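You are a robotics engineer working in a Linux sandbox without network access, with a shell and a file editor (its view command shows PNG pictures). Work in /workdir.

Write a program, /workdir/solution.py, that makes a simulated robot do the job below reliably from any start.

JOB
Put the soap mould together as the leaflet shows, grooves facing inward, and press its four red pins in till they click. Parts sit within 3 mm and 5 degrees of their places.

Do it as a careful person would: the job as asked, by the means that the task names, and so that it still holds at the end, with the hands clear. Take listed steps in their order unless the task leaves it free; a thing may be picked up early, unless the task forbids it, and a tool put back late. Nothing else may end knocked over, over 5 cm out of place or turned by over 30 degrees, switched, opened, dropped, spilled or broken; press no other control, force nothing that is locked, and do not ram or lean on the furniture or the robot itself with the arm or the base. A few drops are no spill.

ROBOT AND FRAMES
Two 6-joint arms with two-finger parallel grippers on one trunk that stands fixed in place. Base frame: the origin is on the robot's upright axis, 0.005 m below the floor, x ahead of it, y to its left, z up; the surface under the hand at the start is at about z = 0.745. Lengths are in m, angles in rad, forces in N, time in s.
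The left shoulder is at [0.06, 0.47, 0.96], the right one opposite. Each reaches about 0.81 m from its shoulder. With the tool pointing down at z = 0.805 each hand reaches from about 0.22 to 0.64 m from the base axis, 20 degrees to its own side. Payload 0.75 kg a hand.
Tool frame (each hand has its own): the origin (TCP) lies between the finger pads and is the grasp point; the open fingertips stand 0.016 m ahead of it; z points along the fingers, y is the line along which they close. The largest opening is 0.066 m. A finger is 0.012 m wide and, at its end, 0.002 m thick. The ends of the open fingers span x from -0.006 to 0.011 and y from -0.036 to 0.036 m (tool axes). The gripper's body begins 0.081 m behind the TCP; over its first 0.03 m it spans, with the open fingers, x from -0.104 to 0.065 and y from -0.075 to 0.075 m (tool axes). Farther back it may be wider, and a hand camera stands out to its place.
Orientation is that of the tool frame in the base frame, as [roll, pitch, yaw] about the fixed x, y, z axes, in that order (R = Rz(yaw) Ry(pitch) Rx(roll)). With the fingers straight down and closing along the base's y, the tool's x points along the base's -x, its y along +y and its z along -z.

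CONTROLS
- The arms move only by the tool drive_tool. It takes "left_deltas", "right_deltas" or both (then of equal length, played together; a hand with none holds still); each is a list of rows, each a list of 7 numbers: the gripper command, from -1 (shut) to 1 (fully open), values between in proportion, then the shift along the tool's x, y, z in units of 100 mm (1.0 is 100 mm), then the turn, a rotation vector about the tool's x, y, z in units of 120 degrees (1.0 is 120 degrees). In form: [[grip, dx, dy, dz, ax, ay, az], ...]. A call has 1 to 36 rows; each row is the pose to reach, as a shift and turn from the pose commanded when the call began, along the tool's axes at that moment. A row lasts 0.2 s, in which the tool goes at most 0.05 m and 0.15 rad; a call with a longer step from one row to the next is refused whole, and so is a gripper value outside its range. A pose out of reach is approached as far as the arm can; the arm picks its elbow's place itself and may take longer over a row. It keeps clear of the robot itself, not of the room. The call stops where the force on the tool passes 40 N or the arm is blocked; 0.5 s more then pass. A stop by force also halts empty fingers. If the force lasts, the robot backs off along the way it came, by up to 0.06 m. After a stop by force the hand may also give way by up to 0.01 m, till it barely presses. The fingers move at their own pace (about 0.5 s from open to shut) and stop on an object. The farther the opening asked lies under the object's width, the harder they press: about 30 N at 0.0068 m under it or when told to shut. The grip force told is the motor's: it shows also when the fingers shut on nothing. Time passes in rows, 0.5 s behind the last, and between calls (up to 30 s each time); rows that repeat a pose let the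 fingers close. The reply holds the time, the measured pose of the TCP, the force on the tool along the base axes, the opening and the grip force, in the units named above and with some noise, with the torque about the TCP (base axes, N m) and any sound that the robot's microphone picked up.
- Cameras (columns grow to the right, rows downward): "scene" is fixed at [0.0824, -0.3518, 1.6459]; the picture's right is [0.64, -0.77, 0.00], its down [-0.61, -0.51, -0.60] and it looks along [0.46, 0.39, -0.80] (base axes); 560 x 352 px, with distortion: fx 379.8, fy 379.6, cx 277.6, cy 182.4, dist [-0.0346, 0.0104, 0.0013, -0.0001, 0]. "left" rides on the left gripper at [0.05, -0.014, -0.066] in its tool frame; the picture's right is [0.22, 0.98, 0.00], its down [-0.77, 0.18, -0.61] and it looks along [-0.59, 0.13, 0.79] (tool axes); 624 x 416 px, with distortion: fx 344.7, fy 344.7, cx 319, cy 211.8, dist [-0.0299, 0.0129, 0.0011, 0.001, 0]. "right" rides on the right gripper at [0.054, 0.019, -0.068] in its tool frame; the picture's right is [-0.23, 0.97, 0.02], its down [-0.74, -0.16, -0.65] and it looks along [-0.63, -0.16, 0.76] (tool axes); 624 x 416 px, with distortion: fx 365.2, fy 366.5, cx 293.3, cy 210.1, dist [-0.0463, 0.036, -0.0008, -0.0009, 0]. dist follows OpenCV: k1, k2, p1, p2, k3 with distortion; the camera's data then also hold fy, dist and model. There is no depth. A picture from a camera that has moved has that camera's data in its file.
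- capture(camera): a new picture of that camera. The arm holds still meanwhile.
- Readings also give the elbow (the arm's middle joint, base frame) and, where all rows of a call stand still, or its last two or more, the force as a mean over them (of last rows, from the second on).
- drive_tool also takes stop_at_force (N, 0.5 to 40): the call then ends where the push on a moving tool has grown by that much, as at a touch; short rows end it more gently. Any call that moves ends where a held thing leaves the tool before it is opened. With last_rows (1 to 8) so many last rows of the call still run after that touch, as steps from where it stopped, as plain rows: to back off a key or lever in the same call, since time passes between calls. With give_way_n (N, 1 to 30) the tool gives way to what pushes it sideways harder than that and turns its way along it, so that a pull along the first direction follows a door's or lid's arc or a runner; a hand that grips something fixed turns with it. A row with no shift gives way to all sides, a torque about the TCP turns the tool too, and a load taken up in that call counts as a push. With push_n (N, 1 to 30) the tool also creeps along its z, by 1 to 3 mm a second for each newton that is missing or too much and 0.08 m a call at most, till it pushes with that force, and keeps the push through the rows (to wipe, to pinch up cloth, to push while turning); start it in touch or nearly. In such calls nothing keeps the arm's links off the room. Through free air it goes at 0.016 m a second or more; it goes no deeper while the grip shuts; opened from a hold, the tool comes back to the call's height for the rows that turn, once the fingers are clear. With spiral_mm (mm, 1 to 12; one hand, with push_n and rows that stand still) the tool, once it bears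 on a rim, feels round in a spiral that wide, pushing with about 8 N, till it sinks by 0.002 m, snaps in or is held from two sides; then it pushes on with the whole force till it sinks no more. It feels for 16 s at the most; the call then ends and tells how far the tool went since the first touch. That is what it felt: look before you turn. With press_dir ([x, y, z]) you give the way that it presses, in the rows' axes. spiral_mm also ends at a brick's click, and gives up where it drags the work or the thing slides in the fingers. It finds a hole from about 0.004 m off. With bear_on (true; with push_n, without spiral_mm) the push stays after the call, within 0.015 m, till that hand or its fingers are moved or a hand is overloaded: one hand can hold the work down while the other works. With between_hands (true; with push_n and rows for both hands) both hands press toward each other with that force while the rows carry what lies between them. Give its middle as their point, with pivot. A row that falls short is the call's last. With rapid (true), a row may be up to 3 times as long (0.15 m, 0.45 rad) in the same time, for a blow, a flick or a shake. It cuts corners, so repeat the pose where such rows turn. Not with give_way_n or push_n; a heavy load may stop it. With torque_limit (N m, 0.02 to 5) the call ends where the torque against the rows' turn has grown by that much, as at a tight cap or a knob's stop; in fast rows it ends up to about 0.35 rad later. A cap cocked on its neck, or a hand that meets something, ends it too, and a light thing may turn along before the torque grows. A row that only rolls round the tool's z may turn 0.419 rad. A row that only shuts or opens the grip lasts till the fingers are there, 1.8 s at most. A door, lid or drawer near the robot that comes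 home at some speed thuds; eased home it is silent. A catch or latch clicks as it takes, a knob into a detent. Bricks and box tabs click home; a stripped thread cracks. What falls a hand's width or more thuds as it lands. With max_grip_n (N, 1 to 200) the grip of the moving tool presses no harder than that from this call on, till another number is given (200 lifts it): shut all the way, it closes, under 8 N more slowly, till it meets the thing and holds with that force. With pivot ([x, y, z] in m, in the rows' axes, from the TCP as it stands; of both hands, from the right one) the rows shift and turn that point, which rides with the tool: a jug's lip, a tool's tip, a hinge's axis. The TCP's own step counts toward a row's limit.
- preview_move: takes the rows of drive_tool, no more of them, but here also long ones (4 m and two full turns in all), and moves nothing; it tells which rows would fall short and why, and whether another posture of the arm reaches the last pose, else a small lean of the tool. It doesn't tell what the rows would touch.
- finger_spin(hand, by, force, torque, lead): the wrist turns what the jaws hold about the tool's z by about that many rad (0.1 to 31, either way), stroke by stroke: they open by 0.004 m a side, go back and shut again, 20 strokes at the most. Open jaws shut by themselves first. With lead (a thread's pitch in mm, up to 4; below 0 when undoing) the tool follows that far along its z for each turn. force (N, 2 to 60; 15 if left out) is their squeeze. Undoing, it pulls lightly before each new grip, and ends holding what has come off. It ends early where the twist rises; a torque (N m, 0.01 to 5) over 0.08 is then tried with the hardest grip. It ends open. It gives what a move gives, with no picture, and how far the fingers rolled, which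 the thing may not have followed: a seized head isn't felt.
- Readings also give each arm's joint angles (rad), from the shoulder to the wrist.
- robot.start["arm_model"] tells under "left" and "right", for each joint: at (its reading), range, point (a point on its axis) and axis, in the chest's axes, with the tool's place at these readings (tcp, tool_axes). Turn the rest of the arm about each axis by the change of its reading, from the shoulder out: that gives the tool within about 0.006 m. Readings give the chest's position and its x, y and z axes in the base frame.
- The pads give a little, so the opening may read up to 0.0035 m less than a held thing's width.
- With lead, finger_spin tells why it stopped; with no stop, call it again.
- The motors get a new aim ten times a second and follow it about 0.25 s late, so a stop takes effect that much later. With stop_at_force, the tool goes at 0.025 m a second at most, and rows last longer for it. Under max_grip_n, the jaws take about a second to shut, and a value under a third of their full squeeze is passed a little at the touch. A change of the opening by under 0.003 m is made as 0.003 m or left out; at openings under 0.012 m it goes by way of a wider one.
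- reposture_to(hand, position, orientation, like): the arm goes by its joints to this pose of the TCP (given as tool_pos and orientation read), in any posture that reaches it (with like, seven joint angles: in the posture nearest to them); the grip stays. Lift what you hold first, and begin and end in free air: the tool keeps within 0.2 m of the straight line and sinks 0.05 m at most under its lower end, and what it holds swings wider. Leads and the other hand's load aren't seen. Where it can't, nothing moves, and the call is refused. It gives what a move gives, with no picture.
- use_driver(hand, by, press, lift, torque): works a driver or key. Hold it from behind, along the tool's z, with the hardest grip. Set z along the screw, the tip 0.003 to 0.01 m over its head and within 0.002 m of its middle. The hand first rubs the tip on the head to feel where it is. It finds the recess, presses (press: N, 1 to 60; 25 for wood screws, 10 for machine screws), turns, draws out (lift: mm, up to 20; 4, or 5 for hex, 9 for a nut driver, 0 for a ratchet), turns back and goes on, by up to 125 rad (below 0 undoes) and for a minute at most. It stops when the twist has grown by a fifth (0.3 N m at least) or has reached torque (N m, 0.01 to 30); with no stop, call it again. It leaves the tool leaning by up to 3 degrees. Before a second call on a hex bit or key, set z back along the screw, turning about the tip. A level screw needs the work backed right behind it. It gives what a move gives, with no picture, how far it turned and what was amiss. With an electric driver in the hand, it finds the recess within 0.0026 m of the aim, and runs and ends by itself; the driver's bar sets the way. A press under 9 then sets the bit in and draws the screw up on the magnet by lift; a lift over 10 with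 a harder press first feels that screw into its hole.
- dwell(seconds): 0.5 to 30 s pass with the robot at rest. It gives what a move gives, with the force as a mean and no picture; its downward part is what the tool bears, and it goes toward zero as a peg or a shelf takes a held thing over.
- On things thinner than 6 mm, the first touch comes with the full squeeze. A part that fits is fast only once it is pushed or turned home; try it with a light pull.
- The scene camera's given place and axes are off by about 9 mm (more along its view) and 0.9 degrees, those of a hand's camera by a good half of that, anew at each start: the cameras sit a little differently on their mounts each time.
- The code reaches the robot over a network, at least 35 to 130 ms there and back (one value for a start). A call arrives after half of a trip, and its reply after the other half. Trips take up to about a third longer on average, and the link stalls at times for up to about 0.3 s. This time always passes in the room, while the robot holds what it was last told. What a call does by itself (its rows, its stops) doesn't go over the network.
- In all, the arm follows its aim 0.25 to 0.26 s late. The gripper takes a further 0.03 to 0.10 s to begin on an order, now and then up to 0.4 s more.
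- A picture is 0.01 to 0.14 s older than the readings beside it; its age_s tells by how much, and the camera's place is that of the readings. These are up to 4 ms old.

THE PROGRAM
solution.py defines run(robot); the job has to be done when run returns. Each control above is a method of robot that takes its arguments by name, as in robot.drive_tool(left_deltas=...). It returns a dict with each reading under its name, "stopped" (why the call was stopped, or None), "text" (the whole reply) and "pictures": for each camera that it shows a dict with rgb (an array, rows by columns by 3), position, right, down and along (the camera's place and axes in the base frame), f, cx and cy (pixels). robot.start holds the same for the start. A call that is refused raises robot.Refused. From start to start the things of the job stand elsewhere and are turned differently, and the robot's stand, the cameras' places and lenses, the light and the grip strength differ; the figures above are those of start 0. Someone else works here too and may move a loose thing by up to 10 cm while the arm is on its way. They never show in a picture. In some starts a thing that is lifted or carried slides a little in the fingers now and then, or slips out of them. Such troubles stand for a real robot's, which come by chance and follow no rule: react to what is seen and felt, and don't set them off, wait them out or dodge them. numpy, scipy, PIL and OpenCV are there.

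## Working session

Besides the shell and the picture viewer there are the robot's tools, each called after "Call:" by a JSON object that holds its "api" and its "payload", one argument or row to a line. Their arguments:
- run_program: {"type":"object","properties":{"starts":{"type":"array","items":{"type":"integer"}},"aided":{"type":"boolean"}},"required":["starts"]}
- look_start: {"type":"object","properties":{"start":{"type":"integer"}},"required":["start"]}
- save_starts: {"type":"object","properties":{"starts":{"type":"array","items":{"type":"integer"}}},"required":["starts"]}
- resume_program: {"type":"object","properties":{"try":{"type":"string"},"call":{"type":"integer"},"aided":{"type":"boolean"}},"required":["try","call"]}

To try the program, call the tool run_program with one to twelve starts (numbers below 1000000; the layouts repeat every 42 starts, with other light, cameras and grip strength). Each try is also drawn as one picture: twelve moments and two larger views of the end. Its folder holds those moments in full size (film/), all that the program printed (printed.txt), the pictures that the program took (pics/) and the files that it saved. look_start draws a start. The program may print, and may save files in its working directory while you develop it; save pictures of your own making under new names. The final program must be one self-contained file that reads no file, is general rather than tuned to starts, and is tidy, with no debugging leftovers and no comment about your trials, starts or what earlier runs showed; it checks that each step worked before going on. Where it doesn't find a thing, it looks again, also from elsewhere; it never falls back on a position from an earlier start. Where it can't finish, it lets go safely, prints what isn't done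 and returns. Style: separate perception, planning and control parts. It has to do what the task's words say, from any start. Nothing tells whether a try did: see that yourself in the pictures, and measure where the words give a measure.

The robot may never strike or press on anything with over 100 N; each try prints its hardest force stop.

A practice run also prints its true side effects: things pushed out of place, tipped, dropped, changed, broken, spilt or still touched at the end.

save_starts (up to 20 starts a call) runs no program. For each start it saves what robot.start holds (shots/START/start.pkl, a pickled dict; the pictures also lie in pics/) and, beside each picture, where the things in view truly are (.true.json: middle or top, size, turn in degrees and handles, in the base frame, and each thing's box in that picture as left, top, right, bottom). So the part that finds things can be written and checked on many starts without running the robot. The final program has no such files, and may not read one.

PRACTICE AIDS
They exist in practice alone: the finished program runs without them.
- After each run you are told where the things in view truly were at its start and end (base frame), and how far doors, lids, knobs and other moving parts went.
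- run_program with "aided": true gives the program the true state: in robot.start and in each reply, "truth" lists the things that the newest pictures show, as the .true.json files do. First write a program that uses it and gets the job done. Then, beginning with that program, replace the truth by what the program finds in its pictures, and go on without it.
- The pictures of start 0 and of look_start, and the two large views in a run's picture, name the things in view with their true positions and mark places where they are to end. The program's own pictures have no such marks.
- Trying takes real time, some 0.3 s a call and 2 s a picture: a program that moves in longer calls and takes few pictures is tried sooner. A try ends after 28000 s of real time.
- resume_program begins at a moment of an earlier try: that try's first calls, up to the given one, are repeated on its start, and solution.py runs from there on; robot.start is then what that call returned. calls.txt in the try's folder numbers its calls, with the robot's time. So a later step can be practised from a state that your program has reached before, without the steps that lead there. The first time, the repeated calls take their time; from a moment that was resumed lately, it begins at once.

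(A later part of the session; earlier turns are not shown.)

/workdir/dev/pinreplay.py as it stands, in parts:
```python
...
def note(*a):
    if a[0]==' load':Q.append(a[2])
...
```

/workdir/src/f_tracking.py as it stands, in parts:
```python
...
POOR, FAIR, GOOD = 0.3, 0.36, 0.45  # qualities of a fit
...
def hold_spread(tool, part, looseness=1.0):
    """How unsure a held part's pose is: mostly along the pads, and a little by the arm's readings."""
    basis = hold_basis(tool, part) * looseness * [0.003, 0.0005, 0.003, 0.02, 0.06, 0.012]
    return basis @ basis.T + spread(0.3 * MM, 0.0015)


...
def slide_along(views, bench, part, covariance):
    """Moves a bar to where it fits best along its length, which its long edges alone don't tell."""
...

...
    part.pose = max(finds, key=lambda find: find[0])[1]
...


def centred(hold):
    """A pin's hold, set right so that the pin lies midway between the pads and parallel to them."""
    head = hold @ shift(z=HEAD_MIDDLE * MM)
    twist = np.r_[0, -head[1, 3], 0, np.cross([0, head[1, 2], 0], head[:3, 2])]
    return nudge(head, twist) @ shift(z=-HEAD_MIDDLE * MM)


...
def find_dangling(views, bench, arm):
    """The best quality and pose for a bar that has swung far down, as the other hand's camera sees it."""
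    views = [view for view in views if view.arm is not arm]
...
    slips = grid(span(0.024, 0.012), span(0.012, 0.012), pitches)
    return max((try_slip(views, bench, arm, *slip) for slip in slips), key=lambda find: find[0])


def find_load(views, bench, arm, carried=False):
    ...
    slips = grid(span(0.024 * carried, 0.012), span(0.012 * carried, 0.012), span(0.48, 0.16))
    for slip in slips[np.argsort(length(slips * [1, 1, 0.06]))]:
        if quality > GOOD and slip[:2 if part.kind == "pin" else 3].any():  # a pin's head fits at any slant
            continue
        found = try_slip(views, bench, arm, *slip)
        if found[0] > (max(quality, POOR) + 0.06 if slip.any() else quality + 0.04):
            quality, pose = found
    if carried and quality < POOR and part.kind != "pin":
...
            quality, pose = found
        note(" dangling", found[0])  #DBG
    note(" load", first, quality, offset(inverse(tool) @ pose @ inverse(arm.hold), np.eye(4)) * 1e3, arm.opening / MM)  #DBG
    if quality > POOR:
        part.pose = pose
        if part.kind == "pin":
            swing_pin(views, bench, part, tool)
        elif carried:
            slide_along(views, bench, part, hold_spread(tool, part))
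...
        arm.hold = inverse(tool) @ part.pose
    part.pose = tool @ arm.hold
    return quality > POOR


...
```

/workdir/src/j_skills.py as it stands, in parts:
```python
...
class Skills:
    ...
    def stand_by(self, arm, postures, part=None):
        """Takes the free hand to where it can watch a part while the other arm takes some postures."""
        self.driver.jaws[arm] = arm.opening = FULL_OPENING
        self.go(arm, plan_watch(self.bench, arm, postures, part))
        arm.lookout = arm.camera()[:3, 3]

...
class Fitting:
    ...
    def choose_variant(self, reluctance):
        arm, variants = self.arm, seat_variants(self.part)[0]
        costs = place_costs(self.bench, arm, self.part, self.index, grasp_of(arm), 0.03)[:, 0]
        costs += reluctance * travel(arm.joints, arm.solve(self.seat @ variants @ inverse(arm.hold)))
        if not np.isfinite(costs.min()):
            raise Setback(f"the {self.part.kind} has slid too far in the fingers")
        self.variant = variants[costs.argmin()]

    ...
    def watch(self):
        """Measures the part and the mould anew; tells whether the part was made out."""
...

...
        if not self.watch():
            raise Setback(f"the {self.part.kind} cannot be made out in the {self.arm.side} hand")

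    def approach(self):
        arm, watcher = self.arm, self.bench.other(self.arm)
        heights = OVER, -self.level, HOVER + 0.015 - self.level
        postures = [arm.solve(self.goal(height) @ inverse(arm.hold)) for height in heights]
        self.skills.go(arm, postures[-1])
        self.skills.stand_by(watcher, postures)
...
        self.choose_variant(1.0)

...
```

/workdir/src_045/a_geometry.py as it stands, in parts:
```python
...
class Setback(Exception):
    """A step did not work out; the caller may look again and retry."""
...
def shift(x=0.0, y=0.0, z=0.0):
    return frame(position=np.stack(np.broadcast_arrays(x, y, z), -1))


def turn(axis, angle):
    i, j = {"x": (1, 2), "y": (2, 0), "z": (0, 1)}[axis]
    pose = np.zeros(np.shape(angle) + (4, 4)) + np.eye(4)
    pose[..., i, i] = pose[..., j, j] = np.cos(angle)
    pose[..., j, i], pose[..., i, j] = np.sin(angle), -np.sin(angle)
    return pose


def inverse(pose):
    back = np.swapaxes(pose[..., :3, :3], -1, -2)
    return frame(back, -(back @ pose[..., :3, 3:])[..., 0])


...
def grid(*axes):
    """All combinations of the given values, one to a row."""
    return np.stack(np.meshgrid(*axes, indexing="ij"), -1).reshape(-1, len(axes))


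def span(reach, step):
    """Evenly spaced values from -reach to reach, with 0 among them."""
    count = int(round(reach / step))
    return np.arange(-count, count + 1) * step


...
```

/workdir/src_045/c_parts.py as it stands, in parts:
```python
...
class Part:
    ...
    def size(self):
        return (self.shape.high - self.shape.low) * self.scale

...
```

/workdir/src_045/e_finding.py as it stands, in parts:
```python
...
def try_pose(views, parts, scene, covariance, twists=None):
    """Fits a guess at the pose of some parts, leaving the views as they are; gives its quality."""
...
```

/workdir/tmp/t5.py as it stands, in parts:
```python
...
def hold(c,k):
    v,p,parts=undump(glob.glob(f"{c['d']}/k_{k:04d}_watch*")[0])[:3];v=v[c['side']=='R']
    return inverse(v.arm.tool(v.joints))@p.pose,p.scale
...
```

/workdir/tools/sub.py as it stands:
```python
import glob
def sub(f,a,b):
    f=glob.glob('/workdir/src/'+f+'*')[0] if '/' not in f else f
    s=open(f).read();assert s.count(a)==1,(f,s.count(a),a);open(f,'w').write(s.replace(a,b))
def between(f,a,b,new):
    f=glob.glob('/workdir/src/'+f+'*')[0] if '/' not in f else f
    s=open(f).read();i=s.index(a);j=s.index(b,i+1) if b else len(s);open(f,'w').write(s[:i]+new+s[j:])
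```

```bash
cd /workdir && cat src/c_parts.py; sed -n 1,118p src/a_geometry.py
```

```text
# ==================================================================================================
# Models: the kit. Measures are in mm; all of them scale together by a factor that is measured.
# A flat part has x along it, z up and its origin under its middle; a wall's grooves face +y.
# A pin has its origin at its point and z toward its head.
# ==================================================================================================

BOARD, LINER = (287.4, 222.3, 16.75), (212.0, 148.6, 3.9)
CORNER_X, CORNER_Y = 114.0, 82.3  # the pins' holes
WALL_THICKNESS, WALL_HEIGHT = 15.3, 41.8
NOTCH_WIDTH, NOTCH_DEPTH = 17.15, 21.5
NOTCH_PLAY, LINER_PLAY = 0.9, 0.35  # from its place, how far a wall may shift in a notch or to the liner
GROOVE_WIDTH, GROOVE_DEPTH = 4.4, 3.83
LONG_GROOVES, SHORT_GROOVES = (-64.5, -21.5, 21.5, 64.5), (-25.4, 25.4)
DIVIDER_THICKNESS, DIVIDER_HEIGHT, SLOT_WIDTH, SLOT_DEPTH = 3.0, 36.9, 3.6, 19.3
PIN_LENGTH, PIN_RADIUS, HEAD_LENGTH, HEAD_RADIUS = 70.0, 3.55, 18.3, 9.55
RIM, LAP, SHAFT = BOARD[2] + WALL_HEIGHT, WALL_HEIGHT - NOTCH_DEPTH, PIN_LENGTH - HEAD_LENGTH
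HEAD_MIDDLE = SHAFT + HEAD_LENGTH / 2
PIN_SLOPE = (HEAD_RADIUS - PIN_RADIUS) / SHAFT  # of a pin that lies flat
PIN_RIMS = ((1.8, 0.0, "steel", -90, -20),  # radius, z, material, how the faces below and above it slope
            (9.2, 52.0, "red", -90, 0), (9.55, 67.0, "red", 0, 45), (6.6, 70.0, "red", 45, 90))
BLOCK, HOLDER = (172.3, 34.3, 32.0), (176.3, 95.6, 18.6)
HOLDER_FLOOR = 8.8
LEAFLET, LEAFLET_LEAN = (460.0, 30.0, 350.0), 33 * DEG  # generous: it is only to be kept clear of

# The colours by which edges are told; the block is darker, but shows against its own shadow.
COLOURS = {"mat": (95, 140, 105), "wall": (230, 170, 105), "board": (185, 128, 90),
           "white": (235, 235, 232), "blue": (95, 160, 215), "red": (220, 50, 60),
           "steel": (190, 185, 180), "block": (235, 175, 135), "holder": (80, 60, 52),
           "hole": (45, 30, 20)}
MATERIAL = {name: index for index, name in enumerate(COLOURS)}
UNPAINTED = -1


def edge_samples(points, tangents, weight, paint=UNPAINTED):
    """Rows of point, tangent, weight, and the material that is known to lie on the left."""
    rows = np.empty((len(points), 8))
    rows[:, :3], rows[:, 3:6], rows[:, 6], rows[:, 7] = points * MM, tangents, weight, paint
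    return rows


def circle(count):
    """Radial and tangential unit vectors round the z axis."""
    spokes = turn("z", np.arange(count) * 2 * np.pi / count)
    return spokes[:, :3, 0], spokes[:, :3, 1]


class Shape:
    """A rigid shape: boxes that fill it, and sample points on its edges."""
    softness = 0.0  # how blurred its edges look

    def __init__(self):
        self.boxes = np.empty((0, 2, 3))
        self.materials = np.empty(0, int)
        self.samples = np.empty((0, 8))

    @property
    def material(self):
        return list(COLOURS)[self.materials[0]]

    def outline(self, eye):
        """The edge samples that may show from this point of view."""
        return self.samples

    def add_box(self, low, high, material):
        self.boxes = np.concatenate([self.boxes, np.array([[low, high]]) * MM])
        self.materials = np.append(self.materials, MATERIAL[material])
        self.low, self.high = self.boxes[:, 0].min(0), self.boxes[:, 1].max(0)

    def add_edge(self, start, end, weight, trim):
        size, along = length(end - start), unit(end - start)
        trim = min(trim, size / 2)
        count = max(1, round((size - 2 * trim) / (1.2 if size < 6 else 2 if size < 20 else 4)))
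        places = trim + (np.arange(count) + 0.5) / count * (size - 2 * trim)
        self.samples = np.r_[self.samples, edge_samples(start + np.outer(places, along), along, weight)]

    def add_holes(self, centres, radius):
        radial, tangent = circle(14)
        rims = [edge_samples(c + radius * radial, tangent, 1.5, MATERIAL["hole"]) for c in centres]
        self.samples = np.vstack([self.samples, *rims])
        return self

    def add_solid(self, size, material, cuts=(), floor=0.0, trim=1.0, top=1.0, foot=0.3, upright=1.0):
        """A block less some box-shaped cuts; top, foot and upright weigh its kinds of edges."""
        low = np.array([-size[0] / 2, -size[1] / 2, floor])
        bounds = np.clip(np.reshape([(low, low + size), *cuts], (-1, 3)), low, low + size)
        planes = [np.unique(column) for column in bounds.T]
        middles = np.stack(np.meshgrid(*[(p[1:] + p[:-1]) / 2 for p in planes], indexing="ij"), -1)
        filled = np.ones(middles.shape[:3], bool)
        for cut_low, cut_high in cuts:
            filled &= ~((middles > cut_low) & (middles < cut_high)).all(-1)
        for i, layer in enumerate(filled):
            j, k = np.nonzero(layer)
            self.add_box((planes[0][i], planes[1][j.min()], planes[2][k.min()]),
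                         (planes[0][i + 1], planes[1][j.max() + 1], planes[2][k.max() + 1]), material)
        for axis in range(3):
            cells = np.moveaxis(np.pad(filled, 1), axis, 2).astype(int)
            convex = cells[1:, 1:] + cells[:-1, 1:] + cells[1:, :-1] + cells[:-1, :-1] == 1
            ends = np.argwhere(np.diff(convex, axis=2))
            ends = np.insert(ends[:, :2], axis, ends[:, 2], axis=1)
            for start, end in np.stack([planes[k][ends[:, k]] for k in range(3)], -1).reshape(-1, 2, 3):
                weight = upright if axis == 2 else foot if start[2] == floor else top
                if weight:
                    self.add_edge(start, end, weight, trim)
        return self


class PinShape(Shape):
    """A round pin, whose outline depends on the point of view."""
    softness = 0.8 * MM

    def __init__(self):
        super().__init__()
        head = 0.95 * HEAD_RADIUS
        self.add_box((-PIN_RADIUS, -PIN_RADIUS, 0), (PIN_RADIUS, PIN_RADIUS, SHAFT), "steel")
        self.add_box((-head, -head, SHAFT), (head, head, PIN_LENGTH), "red")

    def outline(self, eye):
        eye, up = eye / MM, np.array([0, 0, 1.0])
        facing, rows = unit(eye * [1, 1, 0]), []
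        for sign in (-1, 1):
            aside = sign * np.cross(up, facing)
            shaft = PIN_RADIUS * aside + np.outer(np.arange(6, SHAFT - 1, 1.5), up)
            clear = length(np.cross(HEAD_MIDDLE * up - shaft, unit(eye - shaft))) > 1.3 * HEAD_RADIUS
            rows.append(edge_samples(shaft[clear], sign * up, 0.5, MATERIAL["steel"]))
            flank = HEAD_RADIUS * aside + np.outer(np.arange(SHAFT + 2, PIN_LENGTH - 3.5, 1.2), up)
            rows.append(edge_samples(flank, sign * up, 1.0, MATERIAL["red"]))
        for radius, height, material, *slopes in PIN_RIMS:
            radial, tangent = circle(int(8 + 3.4 * radius))
            rim = radius * radial + height * up
            lower, upper = (((np.cos(slope) * radial + np.sin(slope) * up) * (eye - rim)).sum(1) > 0
                            for slope in np.radians(slopes))
            shows = (lower != upper) & ((height > SHAFT + 2) | (radial @ facing > -0.9))
            way = np.where(upper, 1, -1)[shows, None]
            rows.append(edge_samples(rim[shows], way * tangent[shows], 1.0, MATERIAL[material]))
        return np.vstack(rows)


def wall_shape(size, corner, grooves, notch_up):
    cuts = [((x - GROOVE_WIDTH / 2, WALL_THICKNESS / 2 - GROOVE_DEPTH, -1),
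             (x + GROOVE_WIDTH / 2, 99, 99)) for x in grooves]
    bottom, top = (WALL_HEIGHT - NOTCH_DEPTH, 99) if notch_up else (-1, NOTCH_DEPTH)
    cuts += [((x - NOTCH_WIDTH / 2, -99, bottom), (x + NOTCH_WIDTH / 2, 99, top))
             for x in (-corner, corner)]
    shape = Shape().add_solid((size, WALL_THICKNESS, WALL_HEIGHT), "wall", cuts)
    return shape.add_holes(grid((-corner, corner), [0], [bottom if notch_up else WALL_HEIGHT]), 4.3)


def divider_shape(size, material, slots, slots_up):
    bottom, top = (DIVIDER_HEIGHT - SLOT_DEPTH, 99) if slots_up else (-1, SLOT_DEPTH)
    cuts = [((x - SLOT_WIDTH / 2, -99, bottom), (x + SLOT_WIDTH / 2, 99, top)) for x in slots]
    return Shape().add_solid((size, DIVIDER_THICKNESS, DIVIDER_HEIGHT), material, cuts)


SHAPES = {
    "base": Shape().add_solid(BOARD, "board", trim=8, top=0.6, foot=0.25, upright=0)
                   .add_solid(LINER, "white", floor=BOARD[2], trim=3, foot=0, upright=0)
                   .add_holes(grid((-CORNER_X, CORNER_X), (-CORNER_Y, CORNER_Y), [BOARD[2]]), 4.0),
    "long wall": wall_shape(270.0, CORNER_X, LONG_GROOVES, True),
    "short wall": wall_shape(206.5, CORNER_Y, SHORT_GROOVES, False),
    "long divider": divider_shape(218.2, "white", LONG_GROOVES, True),
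    "short divider": divider_shape(154.9, "blue", SHORT_GROOVES, False),
    "pin": PinShape(),
    "block": Shape().add_solid(BLOCK, "block", trim=4, foot=0.6, upright=0.8)
                    .add_holes(grid(LONG_GROOVES, [0], [BLOCK[2]]), 4.15),
    "holder": Shape().add_solid(HOLDER, "holder", trim=4, top=0.5, foot=0.15, upright=0),
    "leaflet": Shape().add_solid(LEAFLET, "white", top=0, foot=0, upright=0),
}


def seat(x, y, z, degrees=0):
    return shift(x * MM, y * MM, z * MM) @ turn("z", degrees * DEG)


# Where the parts belong on the base, in the leaflet's order. The base's +y points away from the robot.
SEATS = {
    "long wall": [seat(0, CORNER_Y, BOARD[2], 180), seat(0, -CORNER_Y, BOARD[2])],
    "short wall": [seat(CORNER_X, 0, BOARD[2], 90), seat(-CORNER_X, 0, BOARD[2], -90)],
    "pin": [seat(x, y, RIM - SHAFT) for y in (CORNER_Y, -CORNER_Y) for x in (-CORNER_X, CORNER_X)],
    "long divider": [seat(0, y, RIM - DIVIDER_HEIGHT) for y in SHORT_GROOVES[::-1]],
    "short divider": [seat(x, 0, RIM - DIVIDER_HEIGHT, 90) for x in LONG_GROOVES],
}
# The heights over its seat at which each kind has to slip into, or past, the parts of another kind.
GATES = {
    "long wall": ((LINER[2], "base"),),
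    "short wall": ((WALL_HEIGHT, "long wall"), (LAP, "long wall"), (LINER[2], "base")),
    "pin": ((SHAFT, "short wall"),),
    "long divider": ((DIVIDER_HEIGHT, "short wall"),),
    "short divider": ((DIVIDER_HEIGHT, "long wall"), (DIVIDER_HEIGHT - SLOT_DEPTH, "long divider")),
}


class Part:
    """One thing on the table, where it is believed to be."""

    def __init__(self, kind, pose, scale, seat=None, askew=False):
        self.kind, self.pose, self.scale = kind, pose, scale
        self.askew = askew  # whether it may be leaning on something
        self.seat = seat  # its index in SEATS once it is in the mould
        self.checked = False  # whether it has been seen to sit there properly
        self.quality = 1.0  # of the fit by which it was found
        self.pushes = []  # that were meant to make it drop home: on which part, and which way

    @property
    def shape(self):
        return SHAPES[self.kind]

    @property
    def size(self):
        return (self.shape.high - self.shape.low) * self.scale

    @property
    def middle(self):
        return apply(self.pose, [0, 0, self.size[2] / 2])

    @property
    def top(self):
        return apply(self.pose, [0, 0, self.size[2]])

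    @property
    def corners(self):
        return apply(self.pose, grid(*zip(self.shape.low, self.shape.high)) * self.scale)

    @property
    def marks(self):
        """The points, in its own frame, by which its place is judged: the leading ones, then its top."""
        x, _, z = self.size
        ends = [[0, 0, 0]] if self.kind == "pin" else [[-x / 2, 0, 0], [x / 2, 0, 0]]
        return np.array(ends + [[0, 0, z]])

    def balls(self):
        """Balls (x, y, z, radius) that roughly fill the part, in its own frame."""
        x, y, z = self.size
        if self.kind == "pin":
            shaft = [[0, 0, h, PIN_RADIUS] for h in range(3, 52, 8)]
            head = [0, 0, HEAD_MIDDLE, HEAD_RADIUS]
            return np.array(shaft + [head]) * MM * self.scale
        radius = min(y, z) / 2
        rows = [np.linspace(radius, side - radius, int((side - 2 * radius) / 0.014 + 1.9))
                for side in (x, y, z)]
        return grid(*rows, [radius]) - [x / 2, y / 2, 0, 0]

    def gap_to(self, other):
        balls = self.balls()
        return (other.distance(apply(self.pose, balls[:, :3])) - balls[:, 3]).min()

    def overhangs(self, other):
        centres = apply(inverse(other.pose) @ self.pose, self.balls()[:, :3])
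        return (np.abs(centres[:, :2]) < other.size[:2] / 2).all(1).any()

    def distance(self, points):
        """Signed distance of points from the part, leaving out its notches and grooves."""
        local = apply(inverse(self.pose), points) / self.scale
        shape = self.shape
        boxes = shape.boxes if len(shape.boxes) <= 2 else [(shape.low, shape.high)]
        return np.minimum.reduce([box_distance(local, *box) for box in boxes]) * self.scale


class Bench:
    """The robot's arms, the table and the things on it."""

    def __init__(self, arms, table):
        self.arms, self.table = arms, table
        self.base, self.parts = None, []
        self.homes = {}  # the base and the block as they stood before they were moved
        self.outline = np.empty((0, 2))  # of the table's top
        self.fence = np.array([0.2, -0.98, 0]), 0.62  # a wary guess at the room's wall, till it is seen
        self.setbacks, self.dice = 0, np.random.default_rng(0)

    def other(self, arm):
        return self.arms[arm is self.arms[0]]

    @property
    def mould(self):
        return [self.base] + [part for part in self.parts if part.seat is not None]

    @property
    def resting(self):
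        return [part for part in self.parts if all(part is not arm.load for arm in self.arms)]

    @property
    def loose(self):
        return [part for part in self.resting if part.seat is None and part.kind not in ("base", "leaflet")]

    @property
    def strays(self):
        """The loose parts that lie on the base, in the way."""
        return [part for part in self.loose if part.kind in SEATS and part.overhangs(self.base)]

    @property
    def open_seats(self):
        taken = [(part.kind, part.seat) for part in self.parts if part.checked]
        return [(kind, k) for kind in SEATS for k in range(len(SEATS[kind])) if (kind, k) not in taken]

    @property
    def due_seats(self):
        """The open seats whose turn it is."""
        return [seat for seat in self.open_seats if seat[0] == self.open_seats[0][0]]

    def whim(self, count):
        """Random costs, growing with the setbacks in a row, so that a plan that failed isn't repeated."""
        return self.setbacks * self.dice.random(count)

    def inset(self, point):
        """How far a point lies inside the table's outline."""
        return cv2.pointPolygonTest(self.outline, (float(point[0]), float(point[1])), True)

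    def insets(self, part, poses):
        """How far a part would lie inside the table's outline in each of some poses."""
        return np.array([min(map(self.inset, marks)) for marks in apply(poses, part.marks)])

    def seat_pose(self, kind, index):
        local = SEATS[kind][index]
        return self.base.pose @ frame(local[:3, :3], local[:3, 3] * self.base.scale)

    def misses(self, part):
        """How far a seated part's marks are off their places, along the seat's axes."""
        return apply(inverse(self.seat_pose(part.kind, part.seat)) @ part.pose, part.marks) - part.marks

    def sits(self, part):
        """Whether a seated part is near enough its place; all but bare long walls are held in it if down."""
        bare = part.kind == "long wall" and self.is_free(part)
        limits = (5, 5, 2.4) if not bare else (2.2, 3.6, 2.4) if part.checked else (1.6, 2.6, 2.4)
        misses = self.misses(part) / MM
        return (np.c_[np.abs(misses[:, :2]), misses[:, 2]] < limits).all()

    def covers(self, kind):
        """The seated parts that lock those of a kind in, or out."""
        return [part for part in self.mould[1:] if any(mate == kind for _, mate in GATES[part.kind])]

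    def is_free(self, part):
        """Whether a seated part could be taken out again."""
        return not self.covers(part.kind) and part.kind != "pin"

    def judge(self, part):
        """Counts a part that has been measured in its seat as done, as yet to be pushed, or as loose."""
        note("PLACED", part.kind, part.seat, self.sits(part), self.misses(part) / MM)  #DBG
        if part.kind == "pin":
            *aside, height = self.misses(part)[0] / MM
            stays = length(aside) < 5
            part.checked = stays and height < (2.5 if part.checked else 1.0)
        else:
            part.checked = self.sits(part) or not self.is_free(part)
            lodged = (np.abs(self.misses(part)) < np.array([14, 16, LAP + 7]) * MM).all()
            stays = part.checked or lodged and part.kind == "short wall"
        part.seat = part.seat if stays else None

    def crossings(self, kind, index, gate):
        """Where a seat meets the parts at one of its gates: the points as they should be and as they are."""
        seat, (height, mate_kind), pairs = self.seat_pose(kind, index), gate, []
        if mate_kind == "base":
            reach = np.abs(SEATS[kind][index][:3, 0]) @ LINER / 2
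            return np.array([apply(seat, grid((-reach, reach), [0], [height]) * MM * self.base.scale)] * 2)
        for mate in self.mould[1:]:
            home = self.seat_pose(mate.kind, mate.seat)
            along, across, up = apply(inverse(home) @ seat, [0, 0, height * MM * mate.scale])
            if mate.kind == mate_kind and (kind != "pin" or abs(across) < 0.01):
                pairs.append([apply(pose, [along, 0, up]) for pose in (home, mate.pose)])
        return np.swapaxes(pairs, 0, 1)

    def berth(self, kind, index, gate):
        """A seat's pose, moved with the parts that it meets at one of its gates."""
        points = self.crossings(kind, index, gate)[..., :2]
        (proper, actual), lines = points.mean(1), (points[:, -1] - points[:, 0]) @ [1, 1j]
        motion = shift(*actual) @ turn("z", np.angle(lines[1] * lines[0].conj())) @ shift(*-proper)
        return motion @ self.seat_pose(kind, index)

    def clearance(self, centres, radii, ignore=(), table=True):
        """How far each set of balls stays from the furniture and the resting things."""
        gaps = np.minimum(centres[..., 2] - self.table if table else 1.0, box_distance(centres, *PLATFORM))
        gaps = np.minimum(gaps, self.fence[1] - centres @ self.fence[0])
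        for part in self.resting:
            if part not in ignore:
                low, high = part.corners.min(0) - 0.08, part.corners.max(0) + 0.08
                near = (centres[..., 2] < high[2]) & (centres[..., 0] > low[0])
                near &= (centres[..., 1] > low[1]) & (centres[..., 1] < high[1])
                gaps[near] = np.minimum(gaps[near], part.distance(centres[near]))
        return (gaps - radii).min(-1)
"""Assembles the soap mould: long walls, short walls, pins, long dividers, short dividers.

Both arms are first calibrated on pictures of the mould's base. One hand then carries each part,
by way of the table or of the other hand where reach demands it, while the free hand's camera
watches it into its place.

Sections: geometry, models, perception, planning, control, and the job itself.
"""
import itertools
from contextlib import suppress
from dataclasses import dataclass

import cv2
import numpy as np
from scipy.optimize import least_squares, linear_sum_assignment
from scipy.spatial.transform import Rotation

MM = 1e-3
DEG = np.pi / 180
SIDES = ("left", "right")


class Setback(Exception):
    """A step did not work out; the caller may look again and retry."""


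# ==================================================================================================
# Geometry: poses are 4 x 4 matrices; a twist is a shift and a rotation vector along the base axes
# ==================================================================================================

def frame(rotation=np.eye(3), position=(0, 0, 0)):
    rotation, position = np.asarray(rotation), np.asarray(position)
    pose = np.zeros(np.broadcast_shapes(rotation.shape[:-2], position.shape[:-1]) + (4, 4))
    pose[..., :3, :3], pose[..., :3, 3], pose[..., 3, 3] = rotation, position, 1
    return pose


def shift(x=0.0, y=0.0, z=0.0):
    return frame(position=np.stack(np.broadcast_arrays(x, y, z), -1))


def turn(axis, angle):
    i, j = {"x": (1, 2), "y": (2, 0), "z": (0, 1)}[axis]
    pose = np.zeros(np.shape(angle) + (4, 4)) + np.eye(4)
    pose[..., i, i] = pose[..., j, j] = np.cos(angle)
    pose[..., j, i], pose[..., i, j] = np.sin(angle), -np.sin(angle)
    return pose


def inverse(pose):
    back = np.swapaxes(pose[..., :3, :3], -1, -2)
    return frame(back, -(back @ pose[..., :3, 3:])[..., 0])


def apply(pose, points):
    """Points (n x 3, or a single one) carried by a pose or by each of a stack of poses."""
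    points = np.asarray(points, float)
    if points.ndim == 1:
        return pose[..., :3, :3] @ points + pose[..., :3, 3]
    return points @ np.swapaxes(pose[..., :3, :3], -1, -2) + pose[..., None, :3, 3]


def nudge(pose, twist):
    """The pose shifted, and turned about its own origin, by a twist."""
    twist = np.asarray(twist, float)
    spin = Rotation.from_rotvec(twist[..., 3:]).as_matrix()
    return frame(spin @ pose[..., :3, :3], pose[..., :3, 3] + twist[..., :3])


def offset(pose, origin):
    """The twist that nudges origin to pose."""
    spin = Rotation.from_matrix(pose[..., :3, :3] @ np.swapaxes(origin[..., :3, :3], -1, -2))
    return np.concatenate([pose[..., :3, 3] - origin[..., :3, 3], spin.as_rotvec()], -1)


def length(vectors):
    return np.linalg.norm(vectors, axis=-1)


def unit(vectors):
    return vectors / (length(vectors)[..., None] + 1e-12)


def grid(*axes):
    """All combinations of the given values, one to a row."""
    return np.stack(np.meshgrid(*axes, indexing="ij"), -1).reshape(-1, len(axes))


def span(reach, step):
    """Evenly spaced values from -reach to reach, with 0 among them."""
    count = int(round(reach / step))
    return np.arange(-count, count + 1) * step


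def yaw_of(pose):
    return np.arctan2(pose[..., 1, 0], pose[..., 0, 0])


def batches(count, size):
    """Slices by which to work through long arrays in little memory."""
    return [slice(start, start + size) for start in range(0, count, size)]


def box_distance(points, low, high):
    """Signed distance of points from an axis-aligned box."""
    beyond = np.maximum(low - points, points - high)
    x, y, z = beyond[..., 0], beyond[..., 1], beyond[..., 2]
    outside = np.sqrt(np.maximum(x, 0) ** 2 + np.maximum(y, 0) ** 2 + np.maximum(z, 0) ** 2)
    return outside + np.minimum(np.maximum(np.maximum(x, y), z), 0)


def box_entry(origin, rays, low, high):
    """How far rays go till they enter an axis-aligned box (inf if never), and the same per axis."""
    a, b = (low - origin) / rays, (high - origin) / rays
    near, far = np.minimum(a, b), np.maximum(a, b)
    enter = np.maximum(np.maximum(near[..., 0], near[..., 1]), near[..., 2])
    leave = np.minimum(np.minimum(far[..., 0], far[..., 1]), far[..., 2])
    return np.where((enter < leave) & (leave > 0), enter, np.inf), near
```

```bash
cd /workdir && cat > tmp/e.py <<'EOF'
exec(open('tools/sub.py').read())
sub('f_','''    pitches = -np.copysign(np.arange(0.48, 2, 0.16), arm.hold[0, 3])
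    slips = grid(span(0.024, 0.012), span(0.012, 0.012), pitches)''','''    pitches = -np.copysign(np.arange(0.48, 3.3, 0.16), arm.hold[0, 3])
    slips = grid(span(0.024, 0.012), span(0.012, 0.012), pitches)''')
sub('f_','''        if (found := find_dangling(views, bench, arm))[0] > FAIR:''','''        if (found := find_dangling(views, bench, arm))[0] > (FAIR + GOOD) / 2:''')
sub('f_','''def centred(hold):''','''def turn_over(views, bench, part, covariance):
    """Gives a bar half a turn if its notches and grooves then fit clearly better."""
    middle, finds = shift(z=part.size[2] / 2), []
    halves = turn("z", [0, 0, np.pi, np.pi]) @ turn("x", [0, np.pi, 0, np.pi])
    for part.pose in part.pose @ middle @ halves @ inverse(middle):
        finds.append((try_pose(views, [part], bench.parts, covariance) - 0.12 * bool(finds), part.pose))
    part.pose = max(finds, key=lambda find: find[0])[1]
    note("  halves", np.array([q for q, _ in finds]) * 100)  #DBG


def centred(hold):''')
sub('f_','''            slide_along(views, bench, part, hold_spread(tool, part))
        arm.hold''','''            slide_along(views, bench, part, hold_spread(tool, part))
            turn_over(views, bench, part, hold_spread(tool, part))
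        arm.hold''')
sub('j_','''        self.skills.stand_by(watcher, postures)
        self.watch()
        self.choose_variant(1.0)''','''        self.skills.stand_by(watcher, postures)
        self.make_out()
        self.choose_variant(1.0)''')
sub('j_','''            if not self.watch():
                raise Setback(f"the {self.part.kind} cannot be made out in the {arm.side} hand")
''','''            self.make_out()
''')
sub('j_','''    def approach(self):''','''    def make_out(self):
        if not self.watch():
            raise Setback(f"the {self.part.kind} cannot be made out in the {self.arm.side} hand")

    def approach(self):''')
EOF
python tmp/e.py; grep -n -i "refus" runs/052_start294/calls.txt | cut -c1-300 | head; grep -n "def joint_path" -A14 src/*.py; grep -n "def try_pose" -A25 src/*.py; cat tools/n.sh
```

```text
src/g_planning.py:30:def joint_path(corners, step):
src/g_planning.py-31-    legs = [np.linspace(a, b, int(travel(a, b) / step) + 2)[1:] for a, b in zip(corners, corners[1:])]
src/g_planning.py-32-    return np.vstack([corners[0], *legs])
src/g_planning.py-33-
src/g_planning.py-34-
src/g_planning.py-35-def plan_transit(bench, arm, goal):
src/g_planning.py-36-    """Postures by way of which the arm gets to the goal without touching anything, or None."""
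src/g_planning.py-37-    start, lift = arm.joints, np.array([0, -1, 0, 0, 0, 0])
src/g_planning.py-38-    ends, vias = rooms(bench, arm, np.array([start, goal])), [[]]
src/g_planning.py-39-    for amount in (0.08, 0.16, 0.3, 0.5):
src/g_planning.py-40-        first, last = start + amount * lift, goal + amount * lift
src/g_planning.py-41-        vias += [[first], [last], [(first + last) / 2], [first, last]]
src/g_planning.py-42-        for waist in (start[0], goal[0], 0):
src/g_planning.py-43-            vias.append([first, np.r_[waist, REST[1:3], (start + goal)[3:] / 2], last])
src/g_planning.py-44-    scatter = np.random.default_rng(0).normal(size=(40, 6)) * [0.3, 0.3, 0.3, 0.6, 0.4, 0.6]
src/e_finding.py:209:def try_pose(views, parts, scene, covariance, twists=None):
src/e_finding.py-210-    """Fits a guess at the pose of some parts, leaving the views as they are; gives its quality."""
src/e_finding.py-211-    poses, pose = [view.pose for view in views], parts[0].pose
src/e_finding.py-212-    if twists is not None:
src/e_finding.py-213-        move_together(parts, nudge(pose, best_twist(views, parts, scene, twists, pose[:3, 3], 24)))
src/e_finding.py-214-    quality = fit(views, scene, [(parts, covariance)]).quality()
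src/e_finding.py-215-    for view, pose in zip(views, poses):
src/e_finding.py-216-        view.pose = pose
src/e_finding.py-217-    return quality
src/e_finding.py-218-
src/e_finding.py-219-
src/e_finding.py-220-def sliding_twists(pose, along, across, yaw, lean=0.0):
src/e_finding.py-221-    """All combinations of some steps along a pose, across it, round it and about a divider's top edge."""
src/e_finding.py-222-    steps = grid(along, across, [0], span(lean, 0.05), [0], yaw)
src/e_finding.py-223-    steps[:, 1] += steps[:, 3] * DIVIDER_HEIGHT * MM
src/e_finding.py-224-    return apply(turn("z", yaw_of(pose)), steps.reshape(-1, 3)).reshape(-1, 6)
src/e_finding.py-225-
src/e_finding.py-226-
src/e_finding.py-227-def slot_lean(part):
src/e_finding.py-228-    """How far a part may lean because it stands loosely in the holder."""
src/e_finding.py-229-    return 0.15 * ("divider" in part.kind and part.pose[2, 2] > 0.9)
src/e_finding.py-230-
src/e_finding.py-231-
src/e_finding.py-232-def in_holder(part):
src/e_finding.py-233-    return slot_lean(part) > 0 and not part.askew
src/e_finding.py-234-
#!/bin/bash
# n.sh run from to [pattern]
awk -v a=$2 -v b=$3 '$1>=a && $1<=b' runs/$1/notes.txt | grep -E "${4:- AT |CAUGHT|THROUGH|feel|SETBACK|press|TEXT}" | sed -E 's/^ *([0-9]+) +[0-9.]+ +/\1 /; s/([0-9]\.[0-9]{2})[0-9]/\1/g' | cut -c1-${W:-170}
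```

```bash
cd /workdir && grep -n "turn_over\|make_out" src/*.py; W=200 tools/n.sh 052_start294 0 99999 "SETBACK" | head -20; grep -n "def travel" -A5 src/*.py; ls runs/052_start294 | grep -v "^k_" | head -60
```

```text
src/f_tracking.py:44:def turn_over(views, bench, part, covariance):
src/f_tracking.py:112:            turn_over(views, bench, part, hold_spread(tool, part))
src/j_skills.py:322:    def make_out(self):
src/j_skills.py:332:        self.make_out()
src/j_skills.py:350:            self.make_out()
89 SETBACK the long wall slipped out of the left hand
124 SETBACK the left hand met something
160 SETBACK the left hand met something
217 SETBACK the long wall is not where it was
256 SETBACK the left hand met something
493 SETBACK the short wall has slid too far in the fingers
666 SETBACK the pin slipped out of the right hand
735 SETBACK the pin does not sit in its place
800 SETBACK the pin slipped out of the right hand
1082 SETBACK the mould is not where it was
1091 SETBACK the left arm refused a move
1099 SETBACK the left arm refused a move
1107 SETBACK the left arm refused a move
1116 SETBACK the long divider has slid too far in the fingers
1135 SETBACK the long divider has been moved
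1221 SETBACK there is no way to put in a long divider
1251 SETBACK there is no way to put in a long divider
1281 SETBACK there is no way to put in a long divider
1311 SETBACK there is no way to put in a long divider
1341 SETBACK there is no way to put in a long divider
src/g_planning.py:9:def travel(start, goal):
src/g_planning.py-10-    return length((goal - start) * JOINT_PACE)
src/g_planning.py-11-
src/g_planning.py-12-
src/g_planning.py-13-def gap_between(first, second):
src/g_planning.py-14-    """The gap between two sets of balls, or between each pair of many."""
calls.txt
ck_0054_step0.pkl
ck_0080_step0.pkl
ck_0088_step0.pkl
ck_0089_setback.pkl
ck_0119_step0.pkl
ck_0124_setback.pkl
ck_0155_step0.pkl
ck_0160_setback.pkl
ck_0215_step0.pkl
ck_0217_setback.pkl
ck_0247_step0.pkl
ck_0256_setback.pkl
ck_0287_step0.pkl
ck_0297_step0.pkl
ck_0309_step0.pkl
ck_0313_over.pkl
ck_0366_step1.pkl
ck_0376_step1.pkl
ck_0387_step1.pkl
ck_0392_over.pkl
ck_0468_step2.pkl
ck_0488_step2.pkl
ck_0493_setback.pkl
ck_0498_step2.pkl
ck_0508_step2.pkl
ck_0516_step2.pkl
ck_0520_over.pkl
ck_0548_step2.pkl
ck_0561_step3.pkl
ck_0572_step3.pkl
ck_0577_over.pkl
ck_0608_step3.pkl
ck_0620_step3.pkl
ck_0635_step3.pkl
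ck_0647_step4.pkl
ck_0658_step4.pkl
ck_0666_setback.pkl
ck_0696_step4.pkl
ck_0708_step4.pkl
ck_0712_over.pkl
ck_0730_step4.pkl
ck_0735_setback.pkl
ck_0765_step4.pkl
ck_0790_step5.pkl
ck_0800_setback.pkl
ck_0830_step5.pkl
ck_0843_step5.pkl
ck_0847_over.pkl
ck_0870_step5.pkl
ck_0895_step6.pkl
ck_0907_step6.pkl
ck_0917_step6.pkl
ck_0926_step6.pkl
ck_0931_over.pkl
ck_0951_step6.pkl
ck_0976_step7.pkl
ck_0985_step7.pkl
ck_0995_step7.pkl
ck_1004_step7.pkl
```

```bash
cd /workdir && grep -n "JOINT_PACE" src/*.py | head -3; W=220 tools/n.sh 052_start294 1082 1092 "." | head -30; sed -n '1090,1093p' runs/052_start294/calls.txt | cut -c1-400
```

```text
src/g_planning.py:6:JOINT_PACE = np.array([1.6, 1.6, 1.3, 1.0, 1.0, 1.0])  # relative time that a radian takes
src/g_planning.py:10:    return length((goal - start) * JOINT_PACE)
1082 dangling 0.11
1082 load 0.03 0.07 [6.8 -0.0 4.9 -0.4 -57.9 -0.3] 3.50
1082 follow base 9 0.04 [5.9 -2.3 0.0 -0.4 -0.2 -2.8]
1082 SETBACK the mould is not where it was
1082 CHECKPOINT setback
1086 base 0.52 [596.0 4.0 760.6]
1086 mould 0.53 [600.2 2.6 743.9] -85.96
1086 seated pin 2 [55.9 45.9 44.1 9.9 -1.9 -0.6 -6.1 -3.9]
1086 PLACED pin 2 True [-0.5 -0.8 -0.9 -0.5 -0.5 -0.9]
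1086 seated pin 1 [0.0 -10.0 -10.0 -10.0 -10.0 -10.0 -10.0 -10.0]
1086 seated pin 3 [66.2 56.2 55.3 26.9 24.0 17.2 12.8 15.0]
1086 PLACED pin 3 True [-0.0 0.2 -0.4 0.3 -0.4 -0.4]
1086 seated pin 0 [54.6 44.6 45.1 5.8 -2.1 -4.5 -3.8 -3.6]
1086 PLACED pin 0 True [-0.7 0.5 -0.4 -1.4 1.0 -0.4]
1086 seated long wall 1 [45.6 35.6 35.8 34.6 35.6]
1086 PLACED long wall 1 True [-0.1 1.0 -0.5 -0.1 0.5 0.7 -0.3 1.4 0.1]
1086 seated short wall 1 [60.9 50.9 2.5 45.2 49.7 6.9 -5.1 -1.0 4.1 26.6 -3.2 7.6 22.6 50.3 -2.1 40.9 50.1 51.2 46.6 49.4 50.1 46.1 28.1 35.1 36.1]
1086 PLACED short wall 1 True [-0.4 -0.1 0.1 -0.4 -1.0 0.1 -0.4 -0.5 0.1]
1086 seated long wall 0 [60.7 50.7 50.9 50.8 50.9]
1086 PLACED long wall 0 True [0.1 -0.2 0.1 0.1 -0.5 0.0 0.1 -0.0 0.1]
1086 seated short wall 0 [42.9 32.9 16.4 28.3 32.0 -2.2 1.5 -2.3 -2.4 -2.0 3.1 7.0 1.1 33.5 16.8 30.8 33.6 31.6 -4.9 33.1 33.8 -4.8 23.0 9.7 -5.2]
1086 PLACED short wall 0 True [-1.9 -0.2 1.6 -1.9 1.3 2.1 -2.0 0.7 1.8]
1086 seated long divider 0 [1.3 -2.7 0.8 2.4 14.2]
1086 seated long divider 1 [2.7 -1.3 -3.2 -2.4 -3.0]
1086 CHECKPOINT step8
1086 costs [999.0 4.5 999.0 10.7]
1086 ROUTE 4.5 long divider fit L 1
1087 watcher 0.97 0.80 [-43.4 -155.7 174.5]
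1090 dangling 0.14
1090 load 0.07 0.12 [-3.0 -0.1 -2.9 1.1 -14.5 -3.5] 8.50
1090 1885.1 s capture
1091 1892.1 s drive_tool
1092 1894.0 s drive_tool
1093 1894.2 s capture
```

```bash
cd /workdir && export OPENBLAS_NUM_THREADS=1 && rm -f runs/04*/k_*.pkl runs/05*/k_*.pkl; rm -rf runs/052_start29[0-5]/pics; df -h . | tail -1; python tools/build.py final && python tmp/lint.py && cp solution.py tmp/solution_053pre.py && python tools/build.py action=dev/act_swing.py
```

```text
/dev/vda        252G   34G   48G  42% /
3249 lines
unused globals ['run']
unused methods ['run']
unused attrs set()
undefined top self
unused local outline {'eye'}
long lines [] trailing []
[]
{'action': '/workdir/dev/act_swing.py'}
3313 lines
```

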